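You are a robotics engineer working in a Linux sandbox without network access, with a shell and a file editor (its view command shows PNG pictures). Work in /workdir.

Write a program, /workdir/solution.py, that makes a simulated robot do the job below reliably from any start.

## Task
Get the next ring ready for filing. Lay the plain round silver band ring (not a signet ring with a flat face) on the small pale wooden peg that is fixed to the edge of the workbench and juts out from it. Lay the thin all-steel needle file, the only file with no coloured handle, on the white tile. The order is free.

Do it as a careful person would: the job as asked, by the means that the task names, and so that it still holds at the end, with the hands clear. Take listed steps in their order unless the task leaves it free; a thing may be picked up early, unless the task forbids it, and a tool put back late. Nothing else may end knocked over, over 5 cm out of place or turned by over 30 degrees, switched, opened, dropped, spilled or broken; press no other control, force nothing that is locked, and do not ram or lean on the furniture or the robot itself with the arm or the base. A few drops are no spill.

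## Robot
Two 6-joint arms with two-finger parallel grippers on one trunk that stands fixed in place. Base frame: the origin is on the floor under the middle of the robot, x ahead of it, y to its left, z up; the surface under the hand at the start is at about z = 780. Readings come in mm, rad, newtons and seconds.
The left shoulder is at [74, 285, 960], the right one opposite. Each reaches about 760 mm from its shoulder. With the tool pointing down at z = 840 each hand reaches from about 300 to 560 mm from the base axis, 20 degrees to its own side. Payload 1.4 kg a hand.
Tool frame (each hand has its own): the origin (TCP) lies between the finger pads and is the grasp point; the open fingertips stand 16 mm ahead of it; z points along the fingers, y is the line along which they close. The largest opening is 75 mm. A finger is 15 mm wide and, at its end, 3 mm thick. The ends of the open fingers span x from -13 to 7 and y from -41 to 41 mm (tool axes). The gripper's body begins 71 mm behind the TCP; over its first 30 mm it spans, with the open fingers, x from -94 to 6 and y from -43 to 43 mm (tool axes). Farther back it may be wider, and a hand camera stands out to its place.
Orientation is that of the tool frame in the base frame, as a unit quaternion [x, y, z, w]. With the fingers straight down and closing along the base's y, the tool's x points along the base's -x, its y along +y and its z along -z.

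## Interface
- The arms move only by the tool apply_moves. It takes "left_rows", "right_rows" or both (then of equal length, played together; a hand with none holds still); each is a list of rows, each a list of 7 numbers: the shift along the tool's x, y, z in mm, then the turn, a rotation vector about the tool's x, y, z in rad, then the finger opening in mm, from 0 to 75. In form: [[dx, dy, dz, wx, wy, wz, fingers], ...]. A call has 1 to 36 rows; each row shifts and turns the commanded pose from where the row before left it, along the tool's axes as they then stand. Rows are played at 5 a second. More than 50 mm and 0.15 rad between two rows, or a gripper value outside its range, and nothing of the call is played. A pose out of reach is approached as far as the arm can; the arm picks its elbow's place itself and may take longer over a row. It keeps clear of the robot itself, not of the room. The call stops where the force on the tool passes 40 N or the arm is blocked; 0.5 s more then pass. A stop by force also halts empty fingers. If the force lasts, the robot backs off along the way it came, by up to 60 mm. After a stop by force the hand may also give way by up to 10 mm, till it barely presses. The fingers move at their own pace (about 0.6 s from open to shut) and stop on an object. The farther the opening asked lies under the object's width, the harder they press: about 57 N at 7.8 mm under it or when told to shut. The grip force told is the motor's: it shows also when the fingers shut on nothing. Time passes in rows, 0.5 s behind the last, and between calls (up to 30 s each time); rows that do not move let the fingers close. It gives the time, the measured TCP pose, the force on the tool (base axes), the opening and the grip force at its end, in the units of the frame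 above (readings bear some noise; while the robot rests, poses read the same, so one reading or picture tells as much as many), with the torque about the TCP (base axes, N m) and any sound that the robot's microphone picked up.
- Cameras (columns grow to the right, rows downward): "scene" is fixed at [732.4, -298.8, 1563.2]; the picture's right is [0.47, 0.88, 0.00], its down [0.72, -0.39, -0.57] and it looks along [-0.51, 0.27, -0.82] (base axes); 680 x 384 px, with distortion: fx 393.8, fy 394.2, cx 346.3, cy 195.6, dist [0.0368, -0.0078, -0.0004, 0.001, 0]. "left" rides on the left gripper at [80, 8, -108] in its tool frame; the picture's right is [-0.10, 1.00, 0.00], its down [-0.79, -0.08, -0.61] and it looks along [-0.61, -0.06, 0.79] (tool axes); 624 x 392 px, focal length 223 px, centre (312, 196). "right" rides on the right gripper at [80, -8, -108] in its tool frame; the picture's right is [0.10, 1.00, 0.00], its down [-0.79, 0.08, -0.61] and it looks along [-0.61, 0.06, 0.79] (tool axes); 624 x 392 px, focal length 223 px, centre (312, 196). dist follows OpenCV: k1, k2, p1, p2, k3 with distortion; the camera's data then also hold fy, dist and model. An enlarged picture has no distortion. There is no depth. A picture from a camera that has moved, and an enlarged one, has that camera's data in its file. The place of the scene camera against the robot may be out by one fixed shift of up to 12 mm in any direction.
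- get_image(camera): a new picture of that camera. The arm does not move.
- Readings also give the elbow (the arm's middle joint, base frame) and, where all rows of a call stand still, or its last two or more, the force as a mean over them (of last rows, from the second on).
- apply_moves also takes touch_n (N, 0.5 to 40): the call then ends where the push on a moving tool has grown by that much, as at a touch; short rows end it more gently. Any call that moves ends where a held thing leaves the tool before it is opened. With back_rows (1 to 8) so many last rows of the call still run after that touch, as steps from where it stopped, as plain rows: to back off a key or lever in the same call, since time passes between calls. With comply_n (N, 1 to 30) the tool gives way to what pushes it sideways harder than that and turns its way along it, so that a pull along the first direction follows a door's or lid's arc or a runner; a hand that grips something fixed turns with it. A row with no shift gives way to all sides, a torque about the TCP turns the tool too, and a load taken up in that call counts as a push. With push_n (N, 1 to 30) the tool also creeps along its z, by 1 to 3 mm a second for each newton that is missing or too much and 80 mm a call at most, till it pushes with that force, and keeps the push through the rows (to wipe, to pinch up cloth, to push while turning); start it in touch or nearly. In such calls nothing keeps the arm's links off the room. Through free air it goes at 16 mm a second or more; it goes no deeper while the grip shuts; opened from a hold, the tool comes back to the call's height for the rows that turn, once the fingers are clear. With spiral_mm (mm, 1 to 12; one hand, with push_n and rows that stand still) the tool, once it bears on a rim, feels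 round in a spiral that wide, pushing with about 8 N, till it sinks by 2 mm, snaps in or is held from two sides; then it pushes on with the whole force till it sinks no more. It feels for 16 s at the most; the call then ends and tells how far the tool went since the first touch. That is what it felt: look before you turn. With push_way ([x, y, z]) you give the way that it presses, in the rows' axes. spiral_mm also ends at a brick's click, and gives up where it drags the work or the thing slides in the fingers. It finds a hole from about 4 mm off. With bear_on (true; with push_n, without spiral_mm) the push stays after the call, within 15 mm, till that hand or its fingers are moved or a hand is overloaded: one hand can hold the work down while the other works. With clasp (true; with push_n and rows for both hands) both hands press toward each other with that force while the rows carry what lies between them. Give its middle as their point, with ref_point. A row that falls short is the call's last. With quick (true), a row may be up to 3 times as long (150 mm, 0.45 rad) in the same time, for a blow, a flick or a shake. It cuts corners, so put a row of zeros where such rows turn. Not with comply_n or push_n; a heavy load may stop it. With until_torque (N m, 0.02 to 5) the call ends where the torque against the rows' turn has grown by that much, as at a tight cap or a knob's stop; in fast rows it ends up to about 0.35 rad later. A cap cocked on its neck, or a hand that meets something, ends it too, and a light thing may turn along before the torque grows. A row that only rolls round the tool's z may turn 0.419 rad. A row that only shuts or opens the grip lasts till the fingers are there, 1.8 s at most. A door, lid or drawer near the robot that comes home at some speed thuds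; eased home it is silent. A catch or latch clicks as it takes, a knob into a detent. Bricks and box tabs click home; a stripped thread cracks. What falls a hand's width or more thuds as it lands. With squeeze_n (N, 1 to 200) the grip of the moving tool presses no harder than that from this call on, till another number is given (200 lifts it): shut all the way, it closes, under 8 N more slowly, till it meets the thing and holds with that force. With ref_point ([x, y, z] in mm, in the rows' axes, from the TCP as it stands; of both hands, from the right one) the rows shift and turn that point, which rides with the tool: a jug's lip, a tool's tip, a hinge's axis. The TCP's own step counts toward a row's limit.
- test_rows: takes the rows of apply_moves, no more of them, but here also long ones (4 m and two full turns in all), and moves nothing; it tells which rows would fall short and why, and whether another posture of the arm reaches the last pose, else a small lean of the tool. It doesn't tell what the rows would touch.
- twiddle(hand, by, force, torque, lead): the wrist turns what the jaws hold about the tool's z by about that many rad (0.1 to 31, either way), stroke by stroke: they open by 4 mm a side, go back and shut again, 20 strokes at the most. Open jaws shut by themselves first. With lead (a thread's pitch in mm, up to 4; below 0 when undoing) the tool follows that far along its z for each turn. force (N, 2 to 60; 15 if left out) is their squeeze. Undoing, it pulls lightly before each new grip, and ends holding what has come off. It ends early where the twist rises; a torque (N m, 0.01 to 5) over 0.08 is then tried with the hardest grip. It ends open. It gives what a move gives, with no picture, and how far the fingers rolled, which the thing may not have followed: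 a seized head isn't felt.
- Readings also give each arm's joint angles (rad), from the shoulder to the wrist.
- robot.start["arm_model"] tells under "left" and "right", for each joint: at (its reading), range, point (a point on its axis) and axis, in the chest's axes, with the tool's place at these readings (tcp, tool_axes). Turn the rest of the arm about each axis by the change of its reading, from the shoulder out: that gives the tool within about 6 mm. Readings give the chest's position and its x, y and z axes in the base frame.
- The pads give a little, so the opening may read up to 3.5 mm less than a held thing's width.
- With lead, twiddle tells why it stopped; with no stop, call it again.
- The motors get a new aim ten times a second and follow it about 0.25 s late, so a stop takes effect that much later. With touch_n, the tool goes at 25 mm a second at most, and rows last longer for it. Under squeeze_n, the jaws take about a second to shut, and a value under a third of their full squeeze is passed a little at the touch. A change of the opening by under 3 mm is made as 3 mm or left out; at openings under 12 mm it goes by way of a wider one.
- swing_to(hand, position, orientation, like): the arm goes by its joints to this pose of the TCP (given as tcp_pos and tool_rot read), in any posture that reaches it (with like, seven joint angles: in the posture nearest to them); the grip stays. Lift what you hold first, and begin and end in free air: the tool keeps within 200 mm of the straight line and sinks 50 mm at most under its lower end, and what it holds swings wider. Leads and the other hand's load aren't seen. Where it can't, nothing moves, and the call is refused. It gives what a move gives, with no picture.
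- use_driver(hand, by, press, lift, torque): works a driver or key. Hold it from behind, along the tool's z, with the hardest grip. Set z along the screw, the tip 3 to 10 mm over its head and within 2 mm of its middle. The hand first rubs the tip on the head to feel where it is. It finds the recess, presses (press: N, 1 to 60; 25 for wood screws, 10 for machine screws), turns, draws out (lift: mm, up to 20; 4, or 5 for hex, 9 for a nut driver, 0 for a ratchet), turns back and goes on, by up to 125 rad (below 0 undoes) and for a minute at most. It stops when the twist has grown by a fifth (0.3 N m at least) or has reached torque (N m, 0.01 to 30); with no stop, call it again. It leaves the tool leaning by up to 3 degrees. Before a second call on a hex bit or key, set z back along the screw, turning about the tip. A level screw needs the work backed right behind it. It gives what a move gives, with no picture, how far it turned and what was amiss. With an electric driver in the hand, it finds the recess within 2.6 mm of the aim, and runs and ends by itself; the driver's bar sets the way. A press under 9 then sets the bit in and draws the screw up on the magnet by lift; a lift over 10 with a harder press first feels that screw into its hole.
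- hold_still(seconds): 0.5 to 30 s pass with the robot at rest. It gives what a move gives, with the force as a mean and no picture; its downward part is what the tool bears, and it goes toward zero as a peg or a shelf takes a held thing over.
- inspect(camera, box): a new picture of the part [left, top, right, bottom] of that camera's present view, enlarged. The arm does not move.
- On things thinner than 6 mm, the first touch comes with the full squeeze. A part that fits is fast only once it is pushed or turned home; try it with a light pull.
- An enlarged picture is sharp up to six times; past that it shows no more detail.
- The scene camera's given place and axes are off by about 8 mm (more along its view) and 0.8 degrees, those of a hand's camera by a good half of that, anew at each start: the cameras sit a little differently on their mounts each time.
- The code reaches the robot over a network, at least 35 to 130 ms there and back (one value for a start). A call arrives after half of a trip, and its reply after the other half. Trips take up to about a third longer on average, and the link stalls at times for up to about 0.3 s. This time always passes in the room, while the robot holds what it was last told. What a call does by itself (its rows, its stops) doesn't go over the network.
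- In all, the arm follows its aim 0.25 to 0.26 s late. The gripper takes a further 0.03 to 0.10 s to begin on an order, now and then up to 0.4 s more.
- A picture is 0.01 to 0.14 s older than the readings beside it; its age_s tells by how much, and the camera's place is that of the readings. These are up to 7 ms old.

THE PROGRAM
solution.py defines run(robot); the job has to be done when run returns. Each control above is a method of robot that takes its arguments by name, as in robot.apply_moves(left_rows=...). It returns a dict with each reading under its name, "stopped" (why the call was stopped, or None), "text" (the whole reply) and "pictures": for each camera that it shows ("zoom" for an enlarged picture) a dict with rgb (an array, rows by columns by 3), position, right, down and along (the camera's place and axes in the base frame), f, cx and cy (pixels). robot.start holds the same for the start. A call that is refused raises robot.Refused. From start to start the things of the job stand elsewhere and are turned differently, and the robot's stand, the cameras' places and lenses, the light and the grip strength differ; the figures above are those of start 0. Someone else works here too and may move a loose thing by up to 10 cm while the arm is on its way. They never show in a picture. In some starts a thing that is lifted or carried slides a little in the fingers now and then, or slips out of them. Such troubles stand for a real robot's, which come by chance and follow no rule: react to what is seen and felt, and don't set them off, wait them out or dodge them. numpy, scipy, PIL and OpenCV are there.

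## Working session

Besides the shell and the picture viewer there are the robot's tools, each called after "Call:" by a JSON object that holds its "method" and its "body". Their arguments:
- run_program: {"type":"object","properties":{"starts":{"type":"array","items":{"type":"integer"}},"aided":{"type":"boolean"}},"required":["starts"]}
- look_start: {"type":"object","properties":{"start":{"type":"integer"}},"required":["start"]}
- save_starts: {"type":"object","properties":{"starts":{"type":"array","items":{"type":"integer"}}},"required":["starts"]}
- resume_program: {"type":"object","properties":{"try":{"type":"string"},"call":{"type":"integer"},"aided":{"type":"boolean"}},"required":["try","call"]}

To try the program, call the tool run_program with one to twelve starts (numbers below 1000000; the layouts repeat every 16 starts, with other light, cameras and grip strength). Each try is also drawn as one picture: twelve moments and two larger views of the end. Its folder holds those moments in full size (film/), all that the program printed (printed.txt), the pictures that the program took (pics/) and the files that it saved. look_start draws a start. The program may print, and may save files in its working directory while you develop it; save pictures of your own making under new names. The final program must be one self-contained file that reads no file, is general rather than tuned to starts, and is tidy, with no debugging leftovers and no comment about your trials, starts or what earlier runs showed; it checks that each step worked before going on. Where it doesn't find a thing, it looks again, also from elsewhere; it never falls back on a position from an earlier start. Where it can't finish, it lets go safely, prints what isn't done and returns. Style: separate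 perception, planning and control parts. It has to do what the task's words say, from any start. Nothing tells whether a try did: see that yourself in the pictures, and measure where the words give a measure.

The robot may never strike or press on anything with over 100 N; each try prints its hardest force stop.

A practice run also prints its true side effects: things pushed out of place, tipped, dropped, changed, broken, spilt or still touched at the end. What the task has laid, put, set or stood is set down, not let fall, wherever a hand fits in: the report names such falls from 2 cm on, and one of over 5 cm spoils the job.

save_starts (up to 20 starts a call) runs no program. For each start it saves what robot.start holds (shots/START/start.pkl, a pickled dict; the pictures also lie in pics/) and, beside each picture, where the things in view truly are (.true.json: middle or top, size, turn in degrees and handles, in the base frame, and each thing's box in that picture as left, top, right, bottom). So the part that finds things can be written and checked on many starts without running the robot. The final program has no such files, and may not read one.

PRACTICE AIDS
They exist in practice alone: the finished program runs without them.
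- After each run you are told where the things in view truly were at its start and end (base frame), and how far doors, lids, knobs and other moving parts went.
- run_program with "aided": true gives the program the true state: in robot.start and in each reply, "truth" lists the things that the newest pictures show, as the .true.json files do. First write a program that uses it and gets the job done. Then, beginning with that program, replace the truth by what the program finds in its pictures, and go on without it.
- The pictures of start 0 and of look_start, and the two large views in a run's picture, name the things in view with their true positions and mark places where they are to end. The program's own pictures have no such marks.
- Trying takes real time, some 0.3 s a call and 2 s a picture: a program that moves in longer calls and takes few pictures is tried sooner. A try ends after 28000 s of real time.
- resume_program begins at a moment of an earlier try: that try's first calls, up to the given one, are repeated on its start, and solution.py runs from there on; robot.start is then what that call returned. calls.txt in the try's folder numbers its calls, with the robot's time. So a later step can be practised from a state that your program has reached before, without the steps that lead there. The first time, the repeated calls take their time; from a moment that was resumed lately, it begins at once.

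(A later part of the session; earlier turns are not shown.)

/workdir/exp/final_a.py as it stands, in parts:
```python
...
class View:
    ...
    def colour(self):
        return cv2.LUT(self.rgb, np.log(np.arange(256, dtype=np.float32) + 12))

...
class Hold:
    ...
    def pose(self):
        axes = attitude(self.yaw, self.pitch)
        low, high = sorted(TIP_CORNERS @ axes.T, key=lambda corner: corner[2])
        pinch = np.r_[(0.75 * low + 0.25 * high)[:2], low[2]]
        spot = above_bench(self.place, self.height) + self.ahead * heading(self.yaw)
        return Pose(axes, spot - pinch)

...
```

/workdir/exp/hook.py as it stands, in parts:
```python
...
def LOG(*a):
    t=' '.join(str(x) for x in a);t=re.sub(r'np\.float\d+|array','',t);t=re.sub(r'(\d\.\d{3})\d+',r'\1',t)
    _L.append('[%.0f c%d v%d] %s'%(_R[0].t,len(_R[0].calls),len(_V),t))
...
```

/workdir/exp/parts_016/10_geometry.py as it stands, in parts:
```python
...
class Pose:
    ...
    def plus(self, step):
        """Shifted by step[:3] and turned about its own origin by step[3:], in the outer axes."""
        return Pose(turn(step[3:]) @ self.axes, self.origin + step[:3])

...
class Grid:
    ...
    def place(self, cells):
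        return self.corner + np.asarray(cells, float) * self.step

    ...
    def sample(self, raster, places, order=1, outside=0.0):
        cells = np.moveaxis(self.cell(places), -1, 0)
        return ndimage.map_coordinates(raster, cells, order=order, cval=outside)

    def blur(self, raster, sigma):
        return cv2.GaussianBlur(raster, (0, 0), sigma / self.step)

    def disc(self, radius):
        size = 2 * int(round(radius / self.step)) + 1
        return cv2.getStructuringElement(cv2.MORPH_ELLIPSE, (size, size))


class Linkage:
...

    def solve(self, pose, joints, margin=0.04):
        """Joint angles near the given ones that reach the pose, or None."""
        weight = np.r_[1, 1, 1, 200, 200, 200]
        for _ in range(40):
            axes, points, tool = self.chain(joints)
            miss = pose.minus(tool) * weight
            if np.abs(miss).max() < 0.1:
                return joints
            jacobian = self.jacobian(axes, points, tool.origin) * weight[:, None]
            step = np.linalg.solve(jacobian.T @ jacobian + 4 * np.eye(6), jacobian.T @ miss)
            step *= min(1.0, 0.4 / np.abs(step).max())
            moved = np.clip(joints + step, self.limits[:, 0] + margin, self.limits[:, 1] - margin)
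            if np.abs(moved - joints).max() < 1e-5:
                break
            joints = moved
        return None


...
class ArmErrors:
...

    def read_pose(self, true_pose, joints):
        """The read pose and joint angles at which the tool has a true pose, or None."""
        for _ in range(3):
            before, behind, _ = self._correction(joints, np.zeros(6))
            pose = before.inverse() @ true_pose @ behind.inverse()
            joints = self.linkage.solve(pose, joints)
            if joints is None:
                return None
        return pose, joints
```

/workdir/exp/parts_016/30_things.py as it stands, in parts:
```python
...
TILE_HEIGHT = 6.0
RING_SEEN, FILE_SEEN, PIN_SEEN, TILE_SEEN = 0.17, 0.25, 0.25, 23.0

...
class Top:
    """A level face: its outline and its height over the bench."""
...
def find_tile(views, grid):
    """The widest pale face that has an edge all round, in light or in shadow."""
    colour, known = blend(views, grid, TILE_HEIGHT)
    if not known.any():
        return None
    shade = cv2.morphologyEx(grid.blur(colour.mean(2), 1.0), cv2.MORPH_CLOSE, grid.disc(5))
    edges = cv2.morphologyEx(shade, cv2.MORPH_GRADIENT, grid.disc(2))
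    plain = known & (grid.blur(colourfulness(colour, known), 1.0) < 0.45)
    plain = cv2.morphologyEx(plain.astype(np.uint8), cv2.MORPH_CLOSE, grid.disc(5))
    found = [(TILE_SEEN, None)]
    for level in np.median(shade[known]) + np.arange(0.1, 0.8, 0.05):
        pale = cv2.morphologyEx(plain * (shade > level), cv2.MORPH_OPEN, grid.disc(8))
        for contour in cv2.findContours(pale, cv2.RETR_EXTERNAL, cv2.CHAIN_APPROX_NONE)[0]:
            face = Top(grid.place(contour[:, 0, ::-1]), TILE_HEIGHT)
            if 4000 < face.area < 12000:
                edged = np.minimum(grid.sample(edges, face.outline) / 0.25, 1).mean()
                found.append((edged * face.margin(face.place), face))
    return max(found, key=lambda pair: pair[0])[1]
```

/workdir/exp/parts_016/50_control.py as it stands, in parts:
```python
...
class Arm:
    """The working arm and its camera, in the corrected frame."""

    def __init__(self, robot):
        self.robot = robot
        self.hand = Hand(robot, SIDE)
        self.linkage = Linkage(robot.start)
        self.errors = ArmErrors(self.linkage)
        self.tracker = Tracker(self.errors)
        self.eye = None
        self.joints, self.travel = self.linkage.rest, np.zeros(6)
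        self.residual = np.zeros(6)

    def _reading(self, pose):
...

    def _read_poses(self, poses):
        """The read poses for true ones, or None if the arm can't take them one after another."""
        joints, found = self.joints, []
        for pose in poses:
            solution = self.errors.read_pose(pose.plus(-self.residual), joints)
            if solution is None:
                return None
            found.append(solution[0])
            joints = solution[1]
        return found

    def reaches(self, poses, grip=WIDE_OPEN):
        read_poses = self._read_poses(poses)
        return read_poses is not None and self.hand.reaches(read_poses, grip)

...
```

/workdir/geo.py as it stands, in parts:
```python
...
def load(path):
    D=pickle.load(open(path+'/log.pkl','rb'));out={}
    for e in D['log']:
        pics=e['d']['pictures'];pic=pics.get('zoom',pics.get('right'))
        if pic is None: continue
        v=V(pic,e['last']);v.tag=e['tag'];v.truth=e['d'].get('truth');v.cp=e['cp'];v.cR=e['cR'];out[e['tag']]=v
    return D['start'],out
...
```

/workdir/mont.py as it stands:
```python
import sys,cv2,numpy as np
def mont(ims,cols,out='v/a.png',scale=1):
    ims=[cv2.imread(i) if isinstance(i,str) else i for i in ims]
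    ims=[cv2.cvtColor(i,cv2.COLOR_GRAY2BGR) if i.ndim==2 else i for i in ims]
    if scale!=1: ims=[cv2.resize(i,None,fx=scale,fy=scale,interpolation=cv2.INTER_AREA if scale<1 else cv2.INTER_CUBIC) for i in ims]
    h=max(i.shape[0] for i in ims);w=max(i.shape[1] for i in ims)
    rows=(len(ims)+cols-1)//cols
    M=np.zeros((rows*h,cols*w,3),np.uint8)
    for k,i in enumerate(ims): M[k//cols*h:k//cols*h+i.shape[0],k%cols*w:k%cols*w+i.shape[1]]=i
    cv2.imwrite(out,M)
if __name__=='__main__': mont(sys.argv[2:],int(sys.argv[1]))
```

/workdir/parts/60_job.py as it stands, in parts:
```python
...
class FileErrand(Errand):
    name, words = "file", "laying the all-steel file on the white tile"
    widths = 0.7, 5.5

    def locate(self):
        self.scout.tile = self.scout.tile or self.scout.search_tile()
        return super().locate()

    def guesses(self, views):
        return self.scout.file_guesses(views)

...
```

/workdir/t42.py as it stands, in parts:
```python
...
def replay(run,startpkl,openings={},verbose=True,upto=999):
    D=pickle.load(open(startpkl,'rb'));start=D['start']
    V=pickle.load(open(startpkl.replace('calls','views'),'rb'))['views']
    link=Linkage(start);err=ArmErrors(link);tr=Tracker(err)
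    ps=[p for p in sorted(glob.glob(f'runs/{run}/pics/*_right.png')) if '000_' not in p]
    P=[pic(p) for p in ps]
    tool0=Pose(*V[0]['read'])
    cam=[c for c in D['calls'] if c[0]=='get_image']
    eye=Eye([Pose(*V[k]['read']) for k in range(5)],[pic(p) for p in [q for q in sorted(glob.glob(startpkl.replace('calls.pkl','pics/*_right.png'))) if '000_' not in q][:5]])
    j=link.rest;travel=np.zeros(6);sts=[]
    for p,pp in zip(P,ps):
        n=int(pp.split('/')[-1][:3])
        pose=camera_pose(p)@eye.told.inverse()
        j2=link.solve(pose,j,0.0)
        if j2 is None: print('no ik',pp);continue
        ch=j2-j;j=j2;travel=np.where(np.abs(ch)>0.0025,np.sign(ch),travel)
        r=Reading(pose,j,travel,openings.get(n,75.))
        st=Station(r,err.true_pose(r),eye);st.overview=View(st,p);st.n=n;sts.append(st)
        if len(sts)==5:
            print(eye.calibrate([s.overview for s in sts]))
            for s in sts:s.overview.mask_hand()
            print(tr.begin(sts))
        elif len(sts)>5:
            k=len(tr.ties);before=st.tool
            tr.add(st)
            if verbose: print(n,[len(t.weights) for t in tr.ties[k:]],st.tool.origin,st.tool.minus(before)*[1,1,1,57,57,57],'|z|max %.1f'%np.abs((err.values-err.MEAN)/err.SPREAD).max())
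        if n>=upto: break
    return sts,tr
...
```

```bash
cd /workdir && python3 - <<'EOF'
def sub(path, pairs):
    s=open(path).read()
    for a,b in pairs:
        assert s.count(a)==1,(path,a,s.count(a))
        s=s.replace(a,b)
    open(path,'w').write(s)
sub('parts/30_things.py',[
("0.17, 0.25, 0.25, 23.0","0.17, 0.25, 0.25, 26.0"),
('''    """The widest pale face that has an edge all round, in light or in shadow."""
''','''    """The widest convex face that is whiter than the bench and has an edge all round."""
'''),
('''    shade = cv2.morphologyEx(grid.blur(colour.mean(2), 1.0), cv2.MORPH_CLOSE, grid.disc(5))
    edges = cv2.morphologyEx(shade, cv2.MORPH_GRADIENT, grid.disc(2))
''','''    warmth = colour[..., 0] - colour[..., 2]
    white = colour.mean(2) - 1.5 * np.clip(warmth - np.median(warmth[known]), -0.25, 0.25)
    white = cv2.morphologyEx(grid.blur(white, 1.0), cv2.MORPH_CLOSE, grid.disc(5))
    edges = cv2.morphologyEx(white, cv2.MORPH_GRADIENT, grid.disc(2))
'''),
('''    for level in np.median(shade[known]) + np.arange(0.1, 0.8, 0.05):
        pale = cv2.morphologyEx(plain * (shade > level), cv2.MORPH_OPEN, grid.disc(8))
        for contour in cv2.findContours(pale, cv2.RETR_EXTERNAL, cv2.CHAIN_APPROX_NONE)[0]:
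            face = Top(grid.place(contour[:, 0, ::-1]), TILE_HEIGHT)
            if 4000 < face.area < 12000:
                edged = np.minimum(grid.sample(edges, face.outline) / 0.25, 1).mean()
                found.append((edged * face.margin(face.place), face))
''','''    for level in np.median(white[known]) + np.arange(0.1, 1.0, 0.05):
        pale = cv2.morphologyEx(plain * (white > level), cv2.MORPH_OPEN, grid.disc(8))
        for contour in cv2.findContours(pale, cv2.RETR_EXTERNAL, cv2.CHAIN_APPROX_NONE)[0]:
            face, hull = (Top(grid.place(line[:, 0, ::-1]), TILE_HEIGHT)
                          for line in (contour, cv2.convexHull(contour)))
            if 4000 < face.area < 12000:
                edged = np.minimum(grid.sample(edges, face.outline) / 0.25, 1).mean()
                found.append((edged * hull.margin(hull.place) * face.area / hull.area, hull))
'''),
])
sub('parts/10_geometry.py',[
('''    def solve(self, pose, joints, margin=0.04):
        """Joint angles near the given ones that reach the pose, or None."""
''','''    def slack(self, joints):
        """How far the joint that is nearest to an end of its range is from that end."""
        return np.min([joints - self.limits[:, 0], self.limits[:, 1] - joints])

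    def solve(self, pose, joints, margin):
        """Joint angles near the given ones that reach the pose with this much slack, or None."""
'''),
('''    def read_pose(self, true_pose, joints):
''','''    def read_pose(self, true_pose, joints, margin):
'''),
("self.linkage.solve(pose, joints)","self.linkage.solve(pose, joints, margin)"),
])
sub('parts/50_control.py',[
('''    """The working arm and its camera, in the corrected frame."""

''','''    """The working arm and its camera, in the corrected frame."""

    JOINT_MARGIN = 0.04

'''),
('''    def _read_poses(self, poses):
''','''    def _read_poses(self, poses, margin):
'''),
("self.errors.read_pose(pose.plus(-self.residual), joints)","self.errors.read_pose(pose.plus(-self.residual), joints, margin)"),
('''        read_poses = self._read_poses(poses)
        return read_poses is not None''','''        """Whether the poses can be taken with slack in the joints, or with as much as now."""
        margin = min(self.JOINT_MARGIN, self.linkage.slack(self.joints) - self.JOINT_MARGIN / 2)
        read_poses = self._read_poses(poses, margin)
        return read_poses is not None'''),
('''        read_poses = self._read_poses(poses)
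        if read_poses is None''','''        read_poses = self._read_poses(poses, -self.JOINT_MARGIN / 2)
        if read_poses is None'''),
])
EOF
sed -n '100,252p' runs/017_start100/calls.txt | awk '{printf "%s:%s:%s ", $1,$2, substr($4,1,4)}'; echo; ls runs/017_start100/pics/*.png | xargs -n1 basename | tr '\n' ' '
```

```text
100:131.6:insp 101:132.2:test 102:132.3:test 103:137.4:appl 104:137.5:get_ 105:138.2:insp 106:141.0:appl 107:142.4:appl 108:142.5:get_ 109:143.2:insp 110:144.7:appl 111:146.6:appl 112:148.8:appl 113:148.9:test 114:149.9:appl 115:154.8:appl 116:154.9:get_ 117:156.0:insp 118:157.7:appl 119:157.8:get_ 120:158.9:insp 121:160.5:appl 122:160.6:get_ 123:161.7:insp 124:173.2:test 125:174.9:appl 126:175.0:get_ 127:176.1:insp 128:177.7:appl 129:177.8:get_ 130:178.8:insp 131:180.5:appl 132:180.6:get_ 133:181.5:insp 134:182.0:test 135:182.2:test 136:187.0:appl 137:187.2:get_ 138:188.0:insp 139:190.8:appl 140:190.9:get_ 141:191.7:insp 142:193.5:appl 143:194.9:appl 144:196.3:appl 145:197.8:appl 146:199.2:appl 147:200.6:appl 148:203.0:appl 149:204.2:appl 150:206.2:appl 151:208.5:appl 152:208.6:test 153:209.8:appl 154:214.5:appl 155:214.6:get_ 156:215.7:insp 157:217.3:appl 158:217.4:get_ 159:218.6:insp 160:220.2:appl 161:220.3:get_ 162:221.6:insp 163:222.2:test 164:222.3:test 165:222.5:test 166:227.6:appl 167:227.7:get_ 168:228.6:insp 169:231.6:appl 170:231.7:get_ 171:232.6:insp 172:234.3:appl 173:235.8:appl 174:237.2:appl 175:238.6:appl 176:240.0:appl 177:241.4:appl 178:243.7:appl 179:244.9:appl 180:246.9:appl 181:249.1:appl 182:249.2:test 183:250.5:appl 184:255.3:appl 185:255.4:get_ 186:256.6:insp 187:258.2:appl 188:258.3:get_ 189:259.5:insp 190:261.1:appl 191:261.2:get_ 192:262.5:insp 193:263.0:test 194:263.1:test 195:263.3:test 196:268.1:appl 197:268.2:get_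 198:269.1:insp 199:271.9:appl 200:273.3:appl 201:274.7:appl 202:276.1:appl 203:277.8:appl 204:277.9:get_ 205:278.7:insp 206:280.4:appl 207:281.8:appl 208:283.2:appl 209:284.7:appl 210:286.1:appl 211:287.5:appl 212:288.9:appl 213:290.4:appl 214:292.8:appl 215:293.0:test 216:295.1:appl 217:302.5:appl 218:302.6:get_ 219:306.1:appl 220:307.5:appl 221:309.1:appl 222:310.6:appl 223:312.0:appl 224:313.4:appl 225:314.8:appl 226:316.7:appl 227:319.1:appl 228:321.3:appl 229:321.6:test 230:322.7:appl 231:324.4:appl 232:324.5:get_ 233:325.7:insp 234:327.3:appl 235:327.4:get_ 236:328.6:insp 237:330.3:appl 238:330.4:get_ 239:331.7:insp 240:332.2:test 241:336.0:appl 242:336.1:get_ 243:337.5:insp 244:339.2:appl 245:339.3:get_ 246:340.7:insp 247:342.3:appl 248:342.4:get_ 249:343.9:insp 250:346.9:appl 
000_left.png 000_right.png 000_scene.png 004_right.png 006_right.png 008_right.png 011_right.png 013_right.png 017_right.png 021_right.png 024_right.png 028_right.png 031_right.png 035_right.png 039_right.png 040_zoom.png 043_right.png 044_zoom.png 046_right.png 047_zoom.png 051_right.png 052_zoom.png 054_right.png 055_zoom.png 058_right.png 059_zoom.png 063_right.png 064_zoom.png 072_right.png 073_zoom.png 082_right.png 083_zoom.png 100_right.png 101_zoom.png 103_right.png 104_zoom.png 107_right.png 108_zoom.png 111_right.png 112_zoom.png 115_right.png 116_zoom.png 118_right.png 119_zoom.png 124_right.png 125_zoom.png 128_right.png 129_zoom.png 138_right.png 139_zoom.png 141_right.png 142_zoom.png 144_right.png 145_zoom.png 149_right.png 150_zoom.png 152_right.png 153_zoom.png 155_right.png 156_zoom.png 161_right.png 162_zoom.png 164_right.png 165_zoom.png 181_right.png 182_zoom.png 184_right.png 185_zoom.png 188_right.png 189_zoom.png 194_right.png 195_zoom.png 197_right.png 198_zoom.png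 214_right.png 215_zoom.png 218_right.png 219_zoom.png 221_right.png 222_zoom.png 227_right.png 228_zoom.png 235_right.png 236_zoom.png 250_right.png 266_right.png 267_zoom.png 269_right.png 270_zoom.png 272_right.png 273_zoom.png 276_right.png 277_zoom.png 279_right.png 280_zoom.png 283_right.png 284_zoom.png 
```

```bash
cd /workdir && python3 - <<'EOF'
from mont import mont
mont([f'runs/017_start100/pics/{n}_zoom.png' for n in (116,125,129,153,162,165,185,195,198,219,228,236)],3,scale=0.8)
EOF
```

```text
(no output)
```

View /workdir/v/a.png

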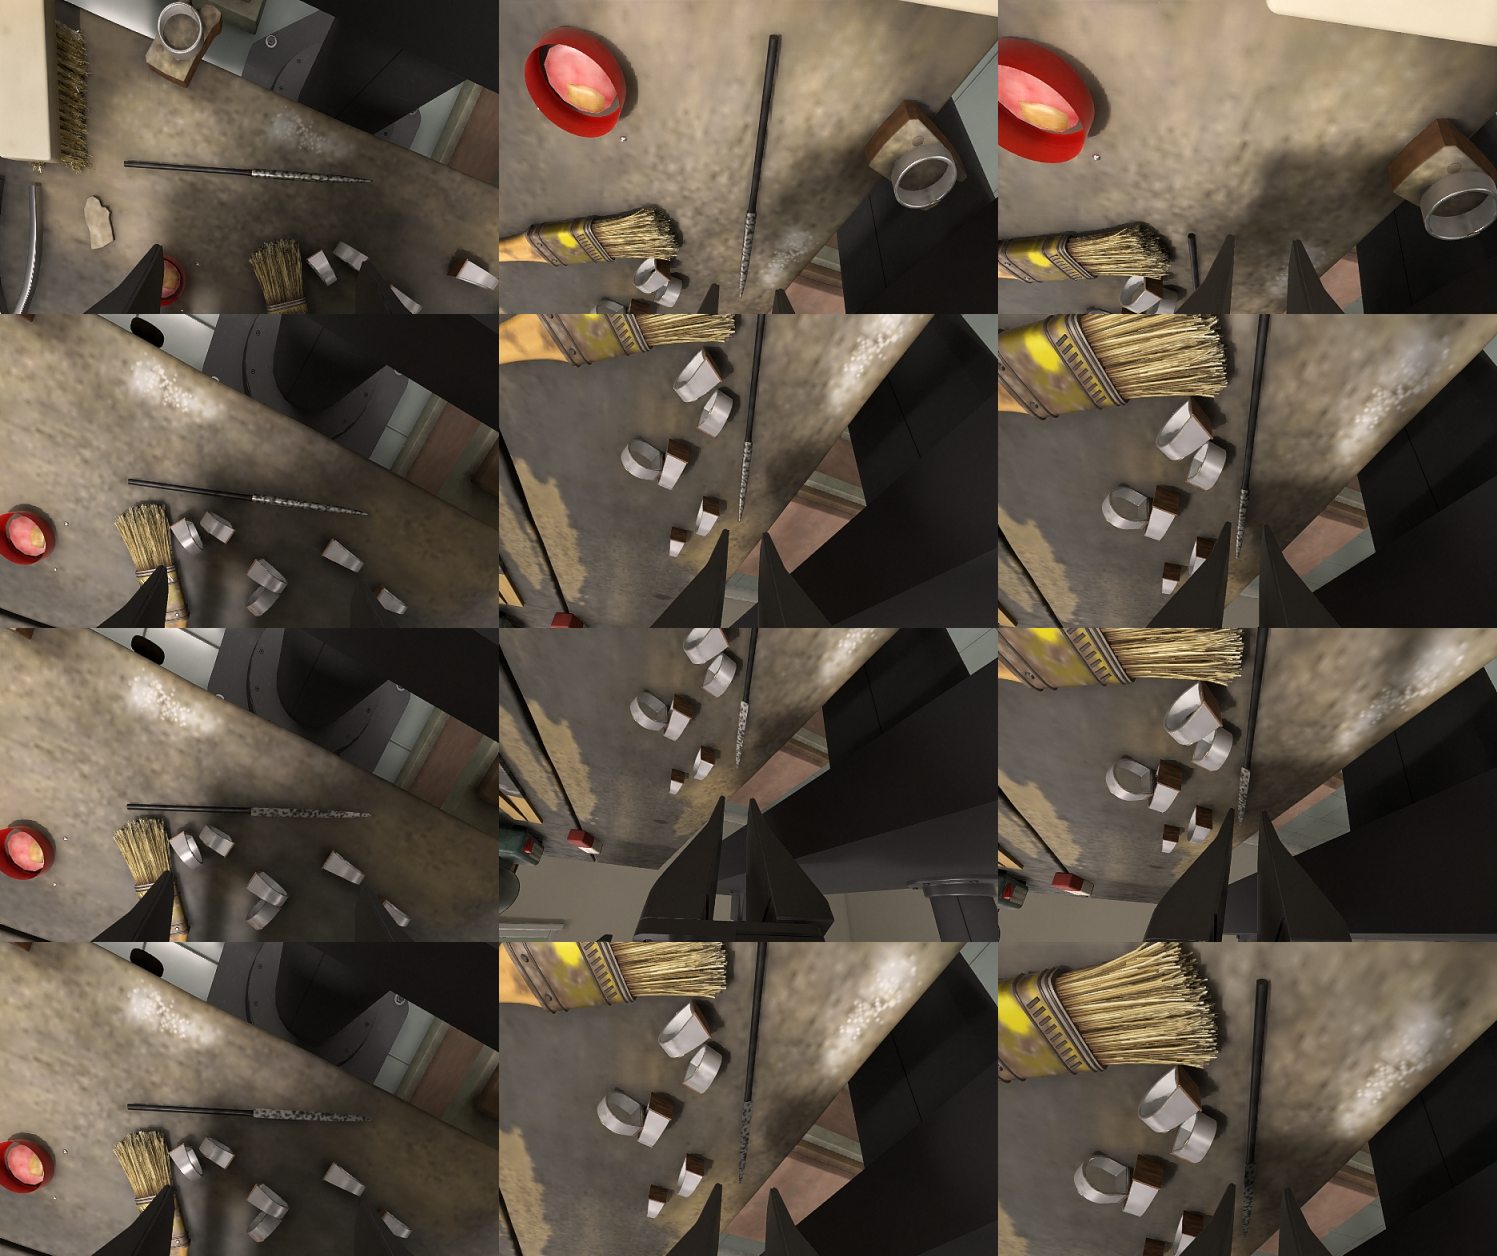

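```bash
cd /workdir && cat > solution.py <<'EOF'
def run(robot):
    s=robot.start
    print({k:s[k] for k in s if k.startswith('right_') and 'joint' not in k and 'elbow' not in k}, s.get('stopped'))
    robot.inspect(camera='right',box=[230,110,390,210])
EOF
```

```text
(no output)
```

Call:
{"method": "resume_program", "body": {"try": "017_start100", "call": 148}}

```text
start 100: the program ran to its end; ended at 203 s after 1 calls; force stops 0; side effects: file half round is still touched; picture: runs/019_start100/film.png
truly, at the start (base frame, mm): plain band ring middle [233.0, -159.0, 785.0], turned 113.0 degrees; bench pin middle [198.0, -168.0, 786.0], turned -90.0 degrees; half-round needle file middle [245.0, -115.0, 782.0], turned 107.0 degrees; white tile top [575.0, -97.0, 786.0], turned -94.0 degrees; signet ring middle [283.0, -6.0, 791.0], turned -100.0 degrees; signet ring middle [299.0, -4.0, 790.0], turned 158.0 degrees; signet ring middle [254.0, 29.0, 792.0], turned -96.0 degrees; signet ring middle [268.0, -46.0, 788.0], turned 78.0 degrees; signet ring middle [267.0, 72.0, 790.0], turned -92.0 degrees; signet ring middle [281.0, -58.0, 789.0], turned -126.0 degrees; soldering brick middle [281.0, -364.0, 798.0], turned -90.0 degrees; paintbrush middle [357.0, -38.0, 784.0], turned -147.0 degrees; flat-nose pliers middle [350.0, -228.0, 784.0], turned 9.0 degrees; tweezers arm middle [296.0, -251.0, 784.0], turned to 0.0 degrees (shut 0.0, open 4.0); steel tweezers middle [304.0, -247.0, 784.0], turned -1.0 degrees; flat-nose pliers handle middle [350.0, -217.0, 783.0], turned to 0.0 degrees (shut 0.0, open 28.0)
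truly, at the end (base frame, mm): plain band ring middle [198.0, -168.0, 797.0], turned 113.0 degrees; bench pin middle [198.0, -168.0, 786.0], turned -90.0 degrees; half-round needle file middle [244.0, -33.0, 784.0], turned 106.0 degrees; white tile top [575.0, -97.0, 786.0], turned -94.0 degrees; signet ring middle [268.0, -46.0, 788.0], turned 78.0 degrees; signet ring middle [283.0, -6.0, 791.0], turned -100.0 degrees; signet ring middle [281.0, -58.0, 789.0], turned -126.0 degrees; signet ring middle [254.0, 29.0, 792.0], turned -96.0 degrees; signet ring middle [299.0, -4.0, 790.0], turned 158.0 degrees; signet ring middle [267.0, 72.0, 790.0], turned -92.0 degrees; paintbrush middle [357.0, -38.0, 784.0], turned -147.0 degrees; red bottle cap middle [320.0, -145.0, 786.0], turned -90.0 degrees; crucible shard middle [302.0, -186.0, 782.0], turned -90.0 degrees; catch drawer middle [371.0, -124.0, 698.0], slid to 0.0 (shut 0.0, open 270.0); rouge bar middle [370.0, 370.0, 791.0], turned -75.0 degrees; brass wire brush middle [241.0, -224.0, 798.0], turned -165.0 degrees
truly, parts that move: tweezers arm turns from 0 (shut) to 4 (open) degrees: 0 at the start, 0 to 0 on the way, 0 at the end; flat-nose pliers handle turns from 0 (shut) to 28 (open) degrees: 0 at the start, 0 to 0 on the way, 0 at the end; round-nose pliers handle turns from 0 (shut) to 28 (open) degrees: 0 at the start, 0 to 0 on the way, 0 at the end; polishing mop turns from 0 (shut) to 360 (open) degrees: -0 at the start, -0 to -0 on the way, -0 at the end; polisher switch turns from 13 (shut) to -13 (open) degrees: 13 at the start, 13 to 13 on the way, 13 at the end; catch drawer slides from 0 (shut) to 270 (open) mm: 0 at the start, 0 to 0 on the way, 0 at the end
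{'right_tcp_pos': [235.7, -11.9, 803.0], 'right_tool_rot': [0.784, -0.581, -0.171, -0.138], 'right_force': [1.2, -0.2, 7.3], 'right_mean force': [0.22, 0.16, 5.91], 'right_ft_torque': [-0.15, 0.05, 0.04], 'right_grip_width': 0.5, 'right_grasp_force': 58.1} None
```

Call:
{"method": "resume_program", "body": {"try": "017_start100", "call": 178}}

```text
start 100: the program ran to its end; ended at 244 s after 1 calls; force stops 0; side effects: file half round is still touched; picture: runs/020_start100/film.png
truly, at the start (base frame, mm): plain band ring middle [233.0, -159.0, 785.0], turned 113.0 degrees; bench pin middle [198.0, -168.0, 786.0], turned -90.0 degrees; half-round needle file middle [245.0, -115.0, 782.0], turned 107.0 degrees; white tile top [575.0, -97.0, 786.0], turned -94.0 degrees; signet ring middle [283.0, -6.0, 791.0], turned -100.0 degrees; signet ring middle [299.0, -4.0, 790.0], turned 158.0 degrees; signet ring middle [254.0, 29.0, 792.0], turned -96.0 degrees; signet ring middle [268.0, -46.0, 788.0], turned 78.0 degrees; signet ring middle [267.0, 72.0, 790.0], turned -92.0 degrees; signet ring middle [281.0, -58.0, 789.0], turned -126.0 degrees; soldering brick middle [281.0, -364.0, 798.0], turned -90.0 degrees; paintbrush middle [357.0, -38.0, 784.0], turned -147.0 degrees; flat-nose pliers middle [350.0, -228.0, 784.0], turned 9.0 degrees; tweezers arm middle [296.0, -251.0, 784.0], turned to 0.0 degrees (shut 0.0, open 4.0); steel tweezers middle [304.0, -247.0, 784.0], turned -1.0 degrees; flat-nose pliers handle middle [350.0, -217.0, 783.0], turned to 0.0 degrees (shut 0.0, open 28.0)
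truly, at the end (base frame, mm): plain band ring middle [198.0, -168.0, 797.0], turned 113.0 degrees; bench pin middle [198.0, -168.0, 786.0], turned -90.0 degrees; half-round needle file middle [245.0, -33.0, 785.0], turned 111.0 degrees; white tile top [575.0, -97.0, 786.0], turned -94.0 degrees; signet ring middle [268.0, -46.0, 788.0], turned 78.0 degrees; signet ring middle [283.0, -6.0, 791.0], turned -100.0 degrees; signet ring middle [254.0, 29.0, 792.0], turned -96.0 degrees; signet ring middle [281.0, -58.0, 789.0], turned -126.0 degrees; signet ring middle [299.0, -4.0, 790.0], turned 158.0 degrees; signet ring middle [267.0, 72.0, 790.0], turned -92.0 degrees; paintbrush middle [357.0, -38.0, 784.0], turned -147.0 degrees; red bottle cap middle [320.0, -145.0, 786.0], turned -90.0 degrees; crucible shard middle [302.0, -186.0, 782.0], turned -90.0 degrees; rouge bar middle [370.0, 370.0, 791.0], turned -75.0 degrees; brass wire brush middle [241.0, -224.0, 798.0], turned -165.0 degrees; flat-nose pliers handle middle [350.0, -217.0, 783.0], turned to 0.0 degrees (shut 0.0, open 28.0)
truly, parts that move: tweezers arm turns from 0 (shut) to 4 (open) degrees: 0 at the start, 0 to 0 on the way, 0 at the end; flat-nose pliers handle turns from 0 (shut) to 28 (open) degrees: 0 at the start, 0 to 0 on the way, 0 at the end; polishing mop turns from 0 (shut) to 360 (open) degrees: -0 at the start, -0 to -0 on the way, -0 at the end; polisher switch turns from 13 (shut) to -13 (open) degrees: 13 at the start, 13 to 13 on the way, 13 at the end
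{'right_tcp_pos': [232.3, -4.8, 803.7], 'right_tool_rot': [0.795, -0.536, -0.227, -0.171], 'right_force': [0.3, -2.7, 6.1], 'right_mean force': [-0.48, -2.18, 5.22], 'right_ft_torque': [-0.08, 0.09, 0.03], 'right_grip_width': 0.5, 'right_grasp_force': 58.1} None
```

```bash
cd /workdir && python3 - <<'EOF'
import pickle,glob,collections
C=collections.Counter()
for p in sorted(glob.glob('runs/*/calls.pkl')):
    try: D=pickle.load(open(p,'rb'))
    except Exception as e: continue
    seq=[]
    for name,kw,d in D['calls']:
        if name=='apply_moves' and 'right_rows' in kw and kw['right_rows'][-1][6]==0 and d['right_grip_width']<6:
            seq.append(d['right_grip_width']);C[d['right_grip_width']]+=1
    if seq and (min(seq)<1.5 or max(seq)>2.5): print(p[5:-10],seq)
print(sorted(C.items()))
EOF
grep -h "leaves\|left the\|!!" runs/01[0-8]*/log.txt | cut -c1-250 | head -12
```

```text
011_start19 [1.7, 1.7, 1.7, 1.7, 1.7, 1.7, 1.7, 1.7, 1.7, 1.7, 1.7, 1.7, 1.7, 1.7, 1.7, 1.7, 1.7, 1.7, 1.7, 1.7, 1.7, 1.7, 1.7, 1.7, 1.7, 1.7, 1.7, 1.7, 1.7, 1.7, 1.7, 1.7, 1.7, 1.7, 0.0]
012_start13 [0.0, 1.7, 1.7, 1.7, 0.0, 2.2, 2.2, 2.2, 2.2, 2.2, 2.2, 2.2, 2.2, 2.2, 2.2, 2.2, 2.2, 2.2, 2.2]
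012_start15 [0.0, 1.9, 1.9, 1.9, 0.0, 0.0, 3.7, 4.1, 4.1, 4.1, 4.1, 4.1, 4.1, 4.1, 4.1]
012_start19 [0.0, 1.9, 1.9, 1.9, 0.0, 1.9, 1.9, 1.9, 1.9, 1.9, 1.9, 1.9, 1.9, 1.9, 1.9]
012_start2 [0.0, 1.7, 1.7, 1.7, 0.0, 1.7, 1.7, 1.7, 1.7, 1.7, 1.7, 1.7, 1.7, 1.7, 1.7]
012_start4 [0.0, 2.0, 2.0, 2.0, 0.0, 3.9, 3.9, 3.9, 3.9, 3.9, 3.9, 3.9, 3.9, 3.9, 3.9]
012_start9 [0.0, 1.9, 1.9, 1.9, 0.0, 1.5, 1.5, 1.5, 1.5, 1.5, 1.5, 1.5, 1.5, 1.5, 1.5, 1.5]
013_start1 [1.7, 1.7, 1.7, 0.0, 0.0, 2.5, 2.5, 2.5, 2.5, 2.5, 2.5, 2.5, 2.8, 2.8, 2.8, 2.8]
013_start10 [1.9, 1.9, 1.9, 0.0, 0.0, 1.7, 1.7, 1.7, 1.7, 1.7, 1.7, 1.7, 1.7, 1.7, 1.7]
013_start12 [2.0, 2.0, 2.0, 0.0, 0.0]
013_start15 [1.9, 1.9, 1.9, 0.0, 0.0, 4.1, 4.1, 4.1, 4.1, 4.1, 4.1, 4.1, 4.1, 4.1, 4.1]
013_start5 [1.9, 1.9, 1.9, 0.0, 0.0, 3.0, 3.0, 3.0, 3.0, 3.0, 3.0, 3.0, 3.0, 3.0]
013_start7 [1.8, 1.8, 1.8, 0.0, 0.0, 2.3, 2.3, 2.3, 2.3, 2.3, 2.3, 2.3, 2.3, 2.3, 2.3, 2.3, 2.3, 2.5, 2.3, 2.3, 2.3, 2.3, 2.3]
015_start12 [2.0, 2.0, 2.0, 0.0, 0.0, 1.7, 1.7, 1.7, 1.7, 1.7, 1.7, 1.7, 1.7, 1.7, 1.7]
015_start21 [1.7, 1.7, 1.7, 0.0, 0.0, 1.7, 1.7, 1.7, 1.7, 1.7, 1.7, 1.7, 1.7, 1.7, 1.7]
015_start37 [1.8, 1.8, 1.8, 0.0, 0.0, 2.6, 2.6, 2.6, 2.6, 2.6, 2.6, 2.6, 2.6, 2.6, 2.6, 2.6, 2.6]
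015_start5 [1.9, 1.9, 1.9, 0.0, 0.0, 1.9, 1.9, 1.9, 1.9, 1.9, 1.9, 1.9, 1.9, 1.9, 1.9, 1.9]
016_start22 [3.4, 3.4, 3.4, 3.4, 3.4, 3.4, 3.4, 3.4, 3.4, 3.4]
[(0.0, 34), (1.5, 21), (1.6, 34), (1.7, 349), (1.8, 183), (1.9, 137), (2.0, 200), (2.2, 14), (2.3, 17), (2.5, 8), (2.6, 12), (2.8, 4), (3.0, 9), (3.4, 10), (3.7, 1), (3.9, 10), (4.1, 18)]
[425 c320 v107] !! stopped in row 16 (right hand): the held thing left the tool; the commanded pose is now the measured one ['stopped in row 16 (right hand): the held thing left the tool; the commanded pose is now the measured one']
[100 c72 v27] !! chaos drop ring [ 217.4 -105.1  815. ]
[208 c160 v55] !! chaos drop file [ 283.  -122.2  842.6]
[96 c69 v27] !! chaos drop ring [ 268.4 -137.8  815.7]
[201 c154 v55] !! chaos drop file [ 303.  -122.7  842.1]
[94 c72 v27] !! chaos drop ring [ 217.7 -160.1  815.8]
[209 c169 v61] !! chaos drop file [ 405.  -109.7  830.4]
[98 c72 v27] !! chaos drop ring [ 228.1 -167.8  818. ]
[199 c154 v55] !! chaos drop file [ 415.  -109.2  842. ]
[92 c66 v27] !! chaos drop ring [ 223.5 -162.5  815.6]
[195 c146 v55] !! chaos drop file [ 366.5 -111.8  842.3]
[85 c65 v27] !! chaos drop ring [ 222.  -156.9  815.9]
```

```bash
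cd /workdir && sed -i 's/    widths = 0.7, 5.5/    widths = 0.15, 5.5/' parts/60_job.py && sed -i 's/link.solve(pose,j,0.0)/link.solve(pose,j,0.0)/' t42.py && ./final.sh && ./mk.sh exp/hook.py && mkdir -p exp/parts_021 && cp parts/* exp/parts_021/
```

```text
unused local smoothest_levels total
1768 lines
48a2c79434a3d3cde81df99930c51dc1  solution.py
```

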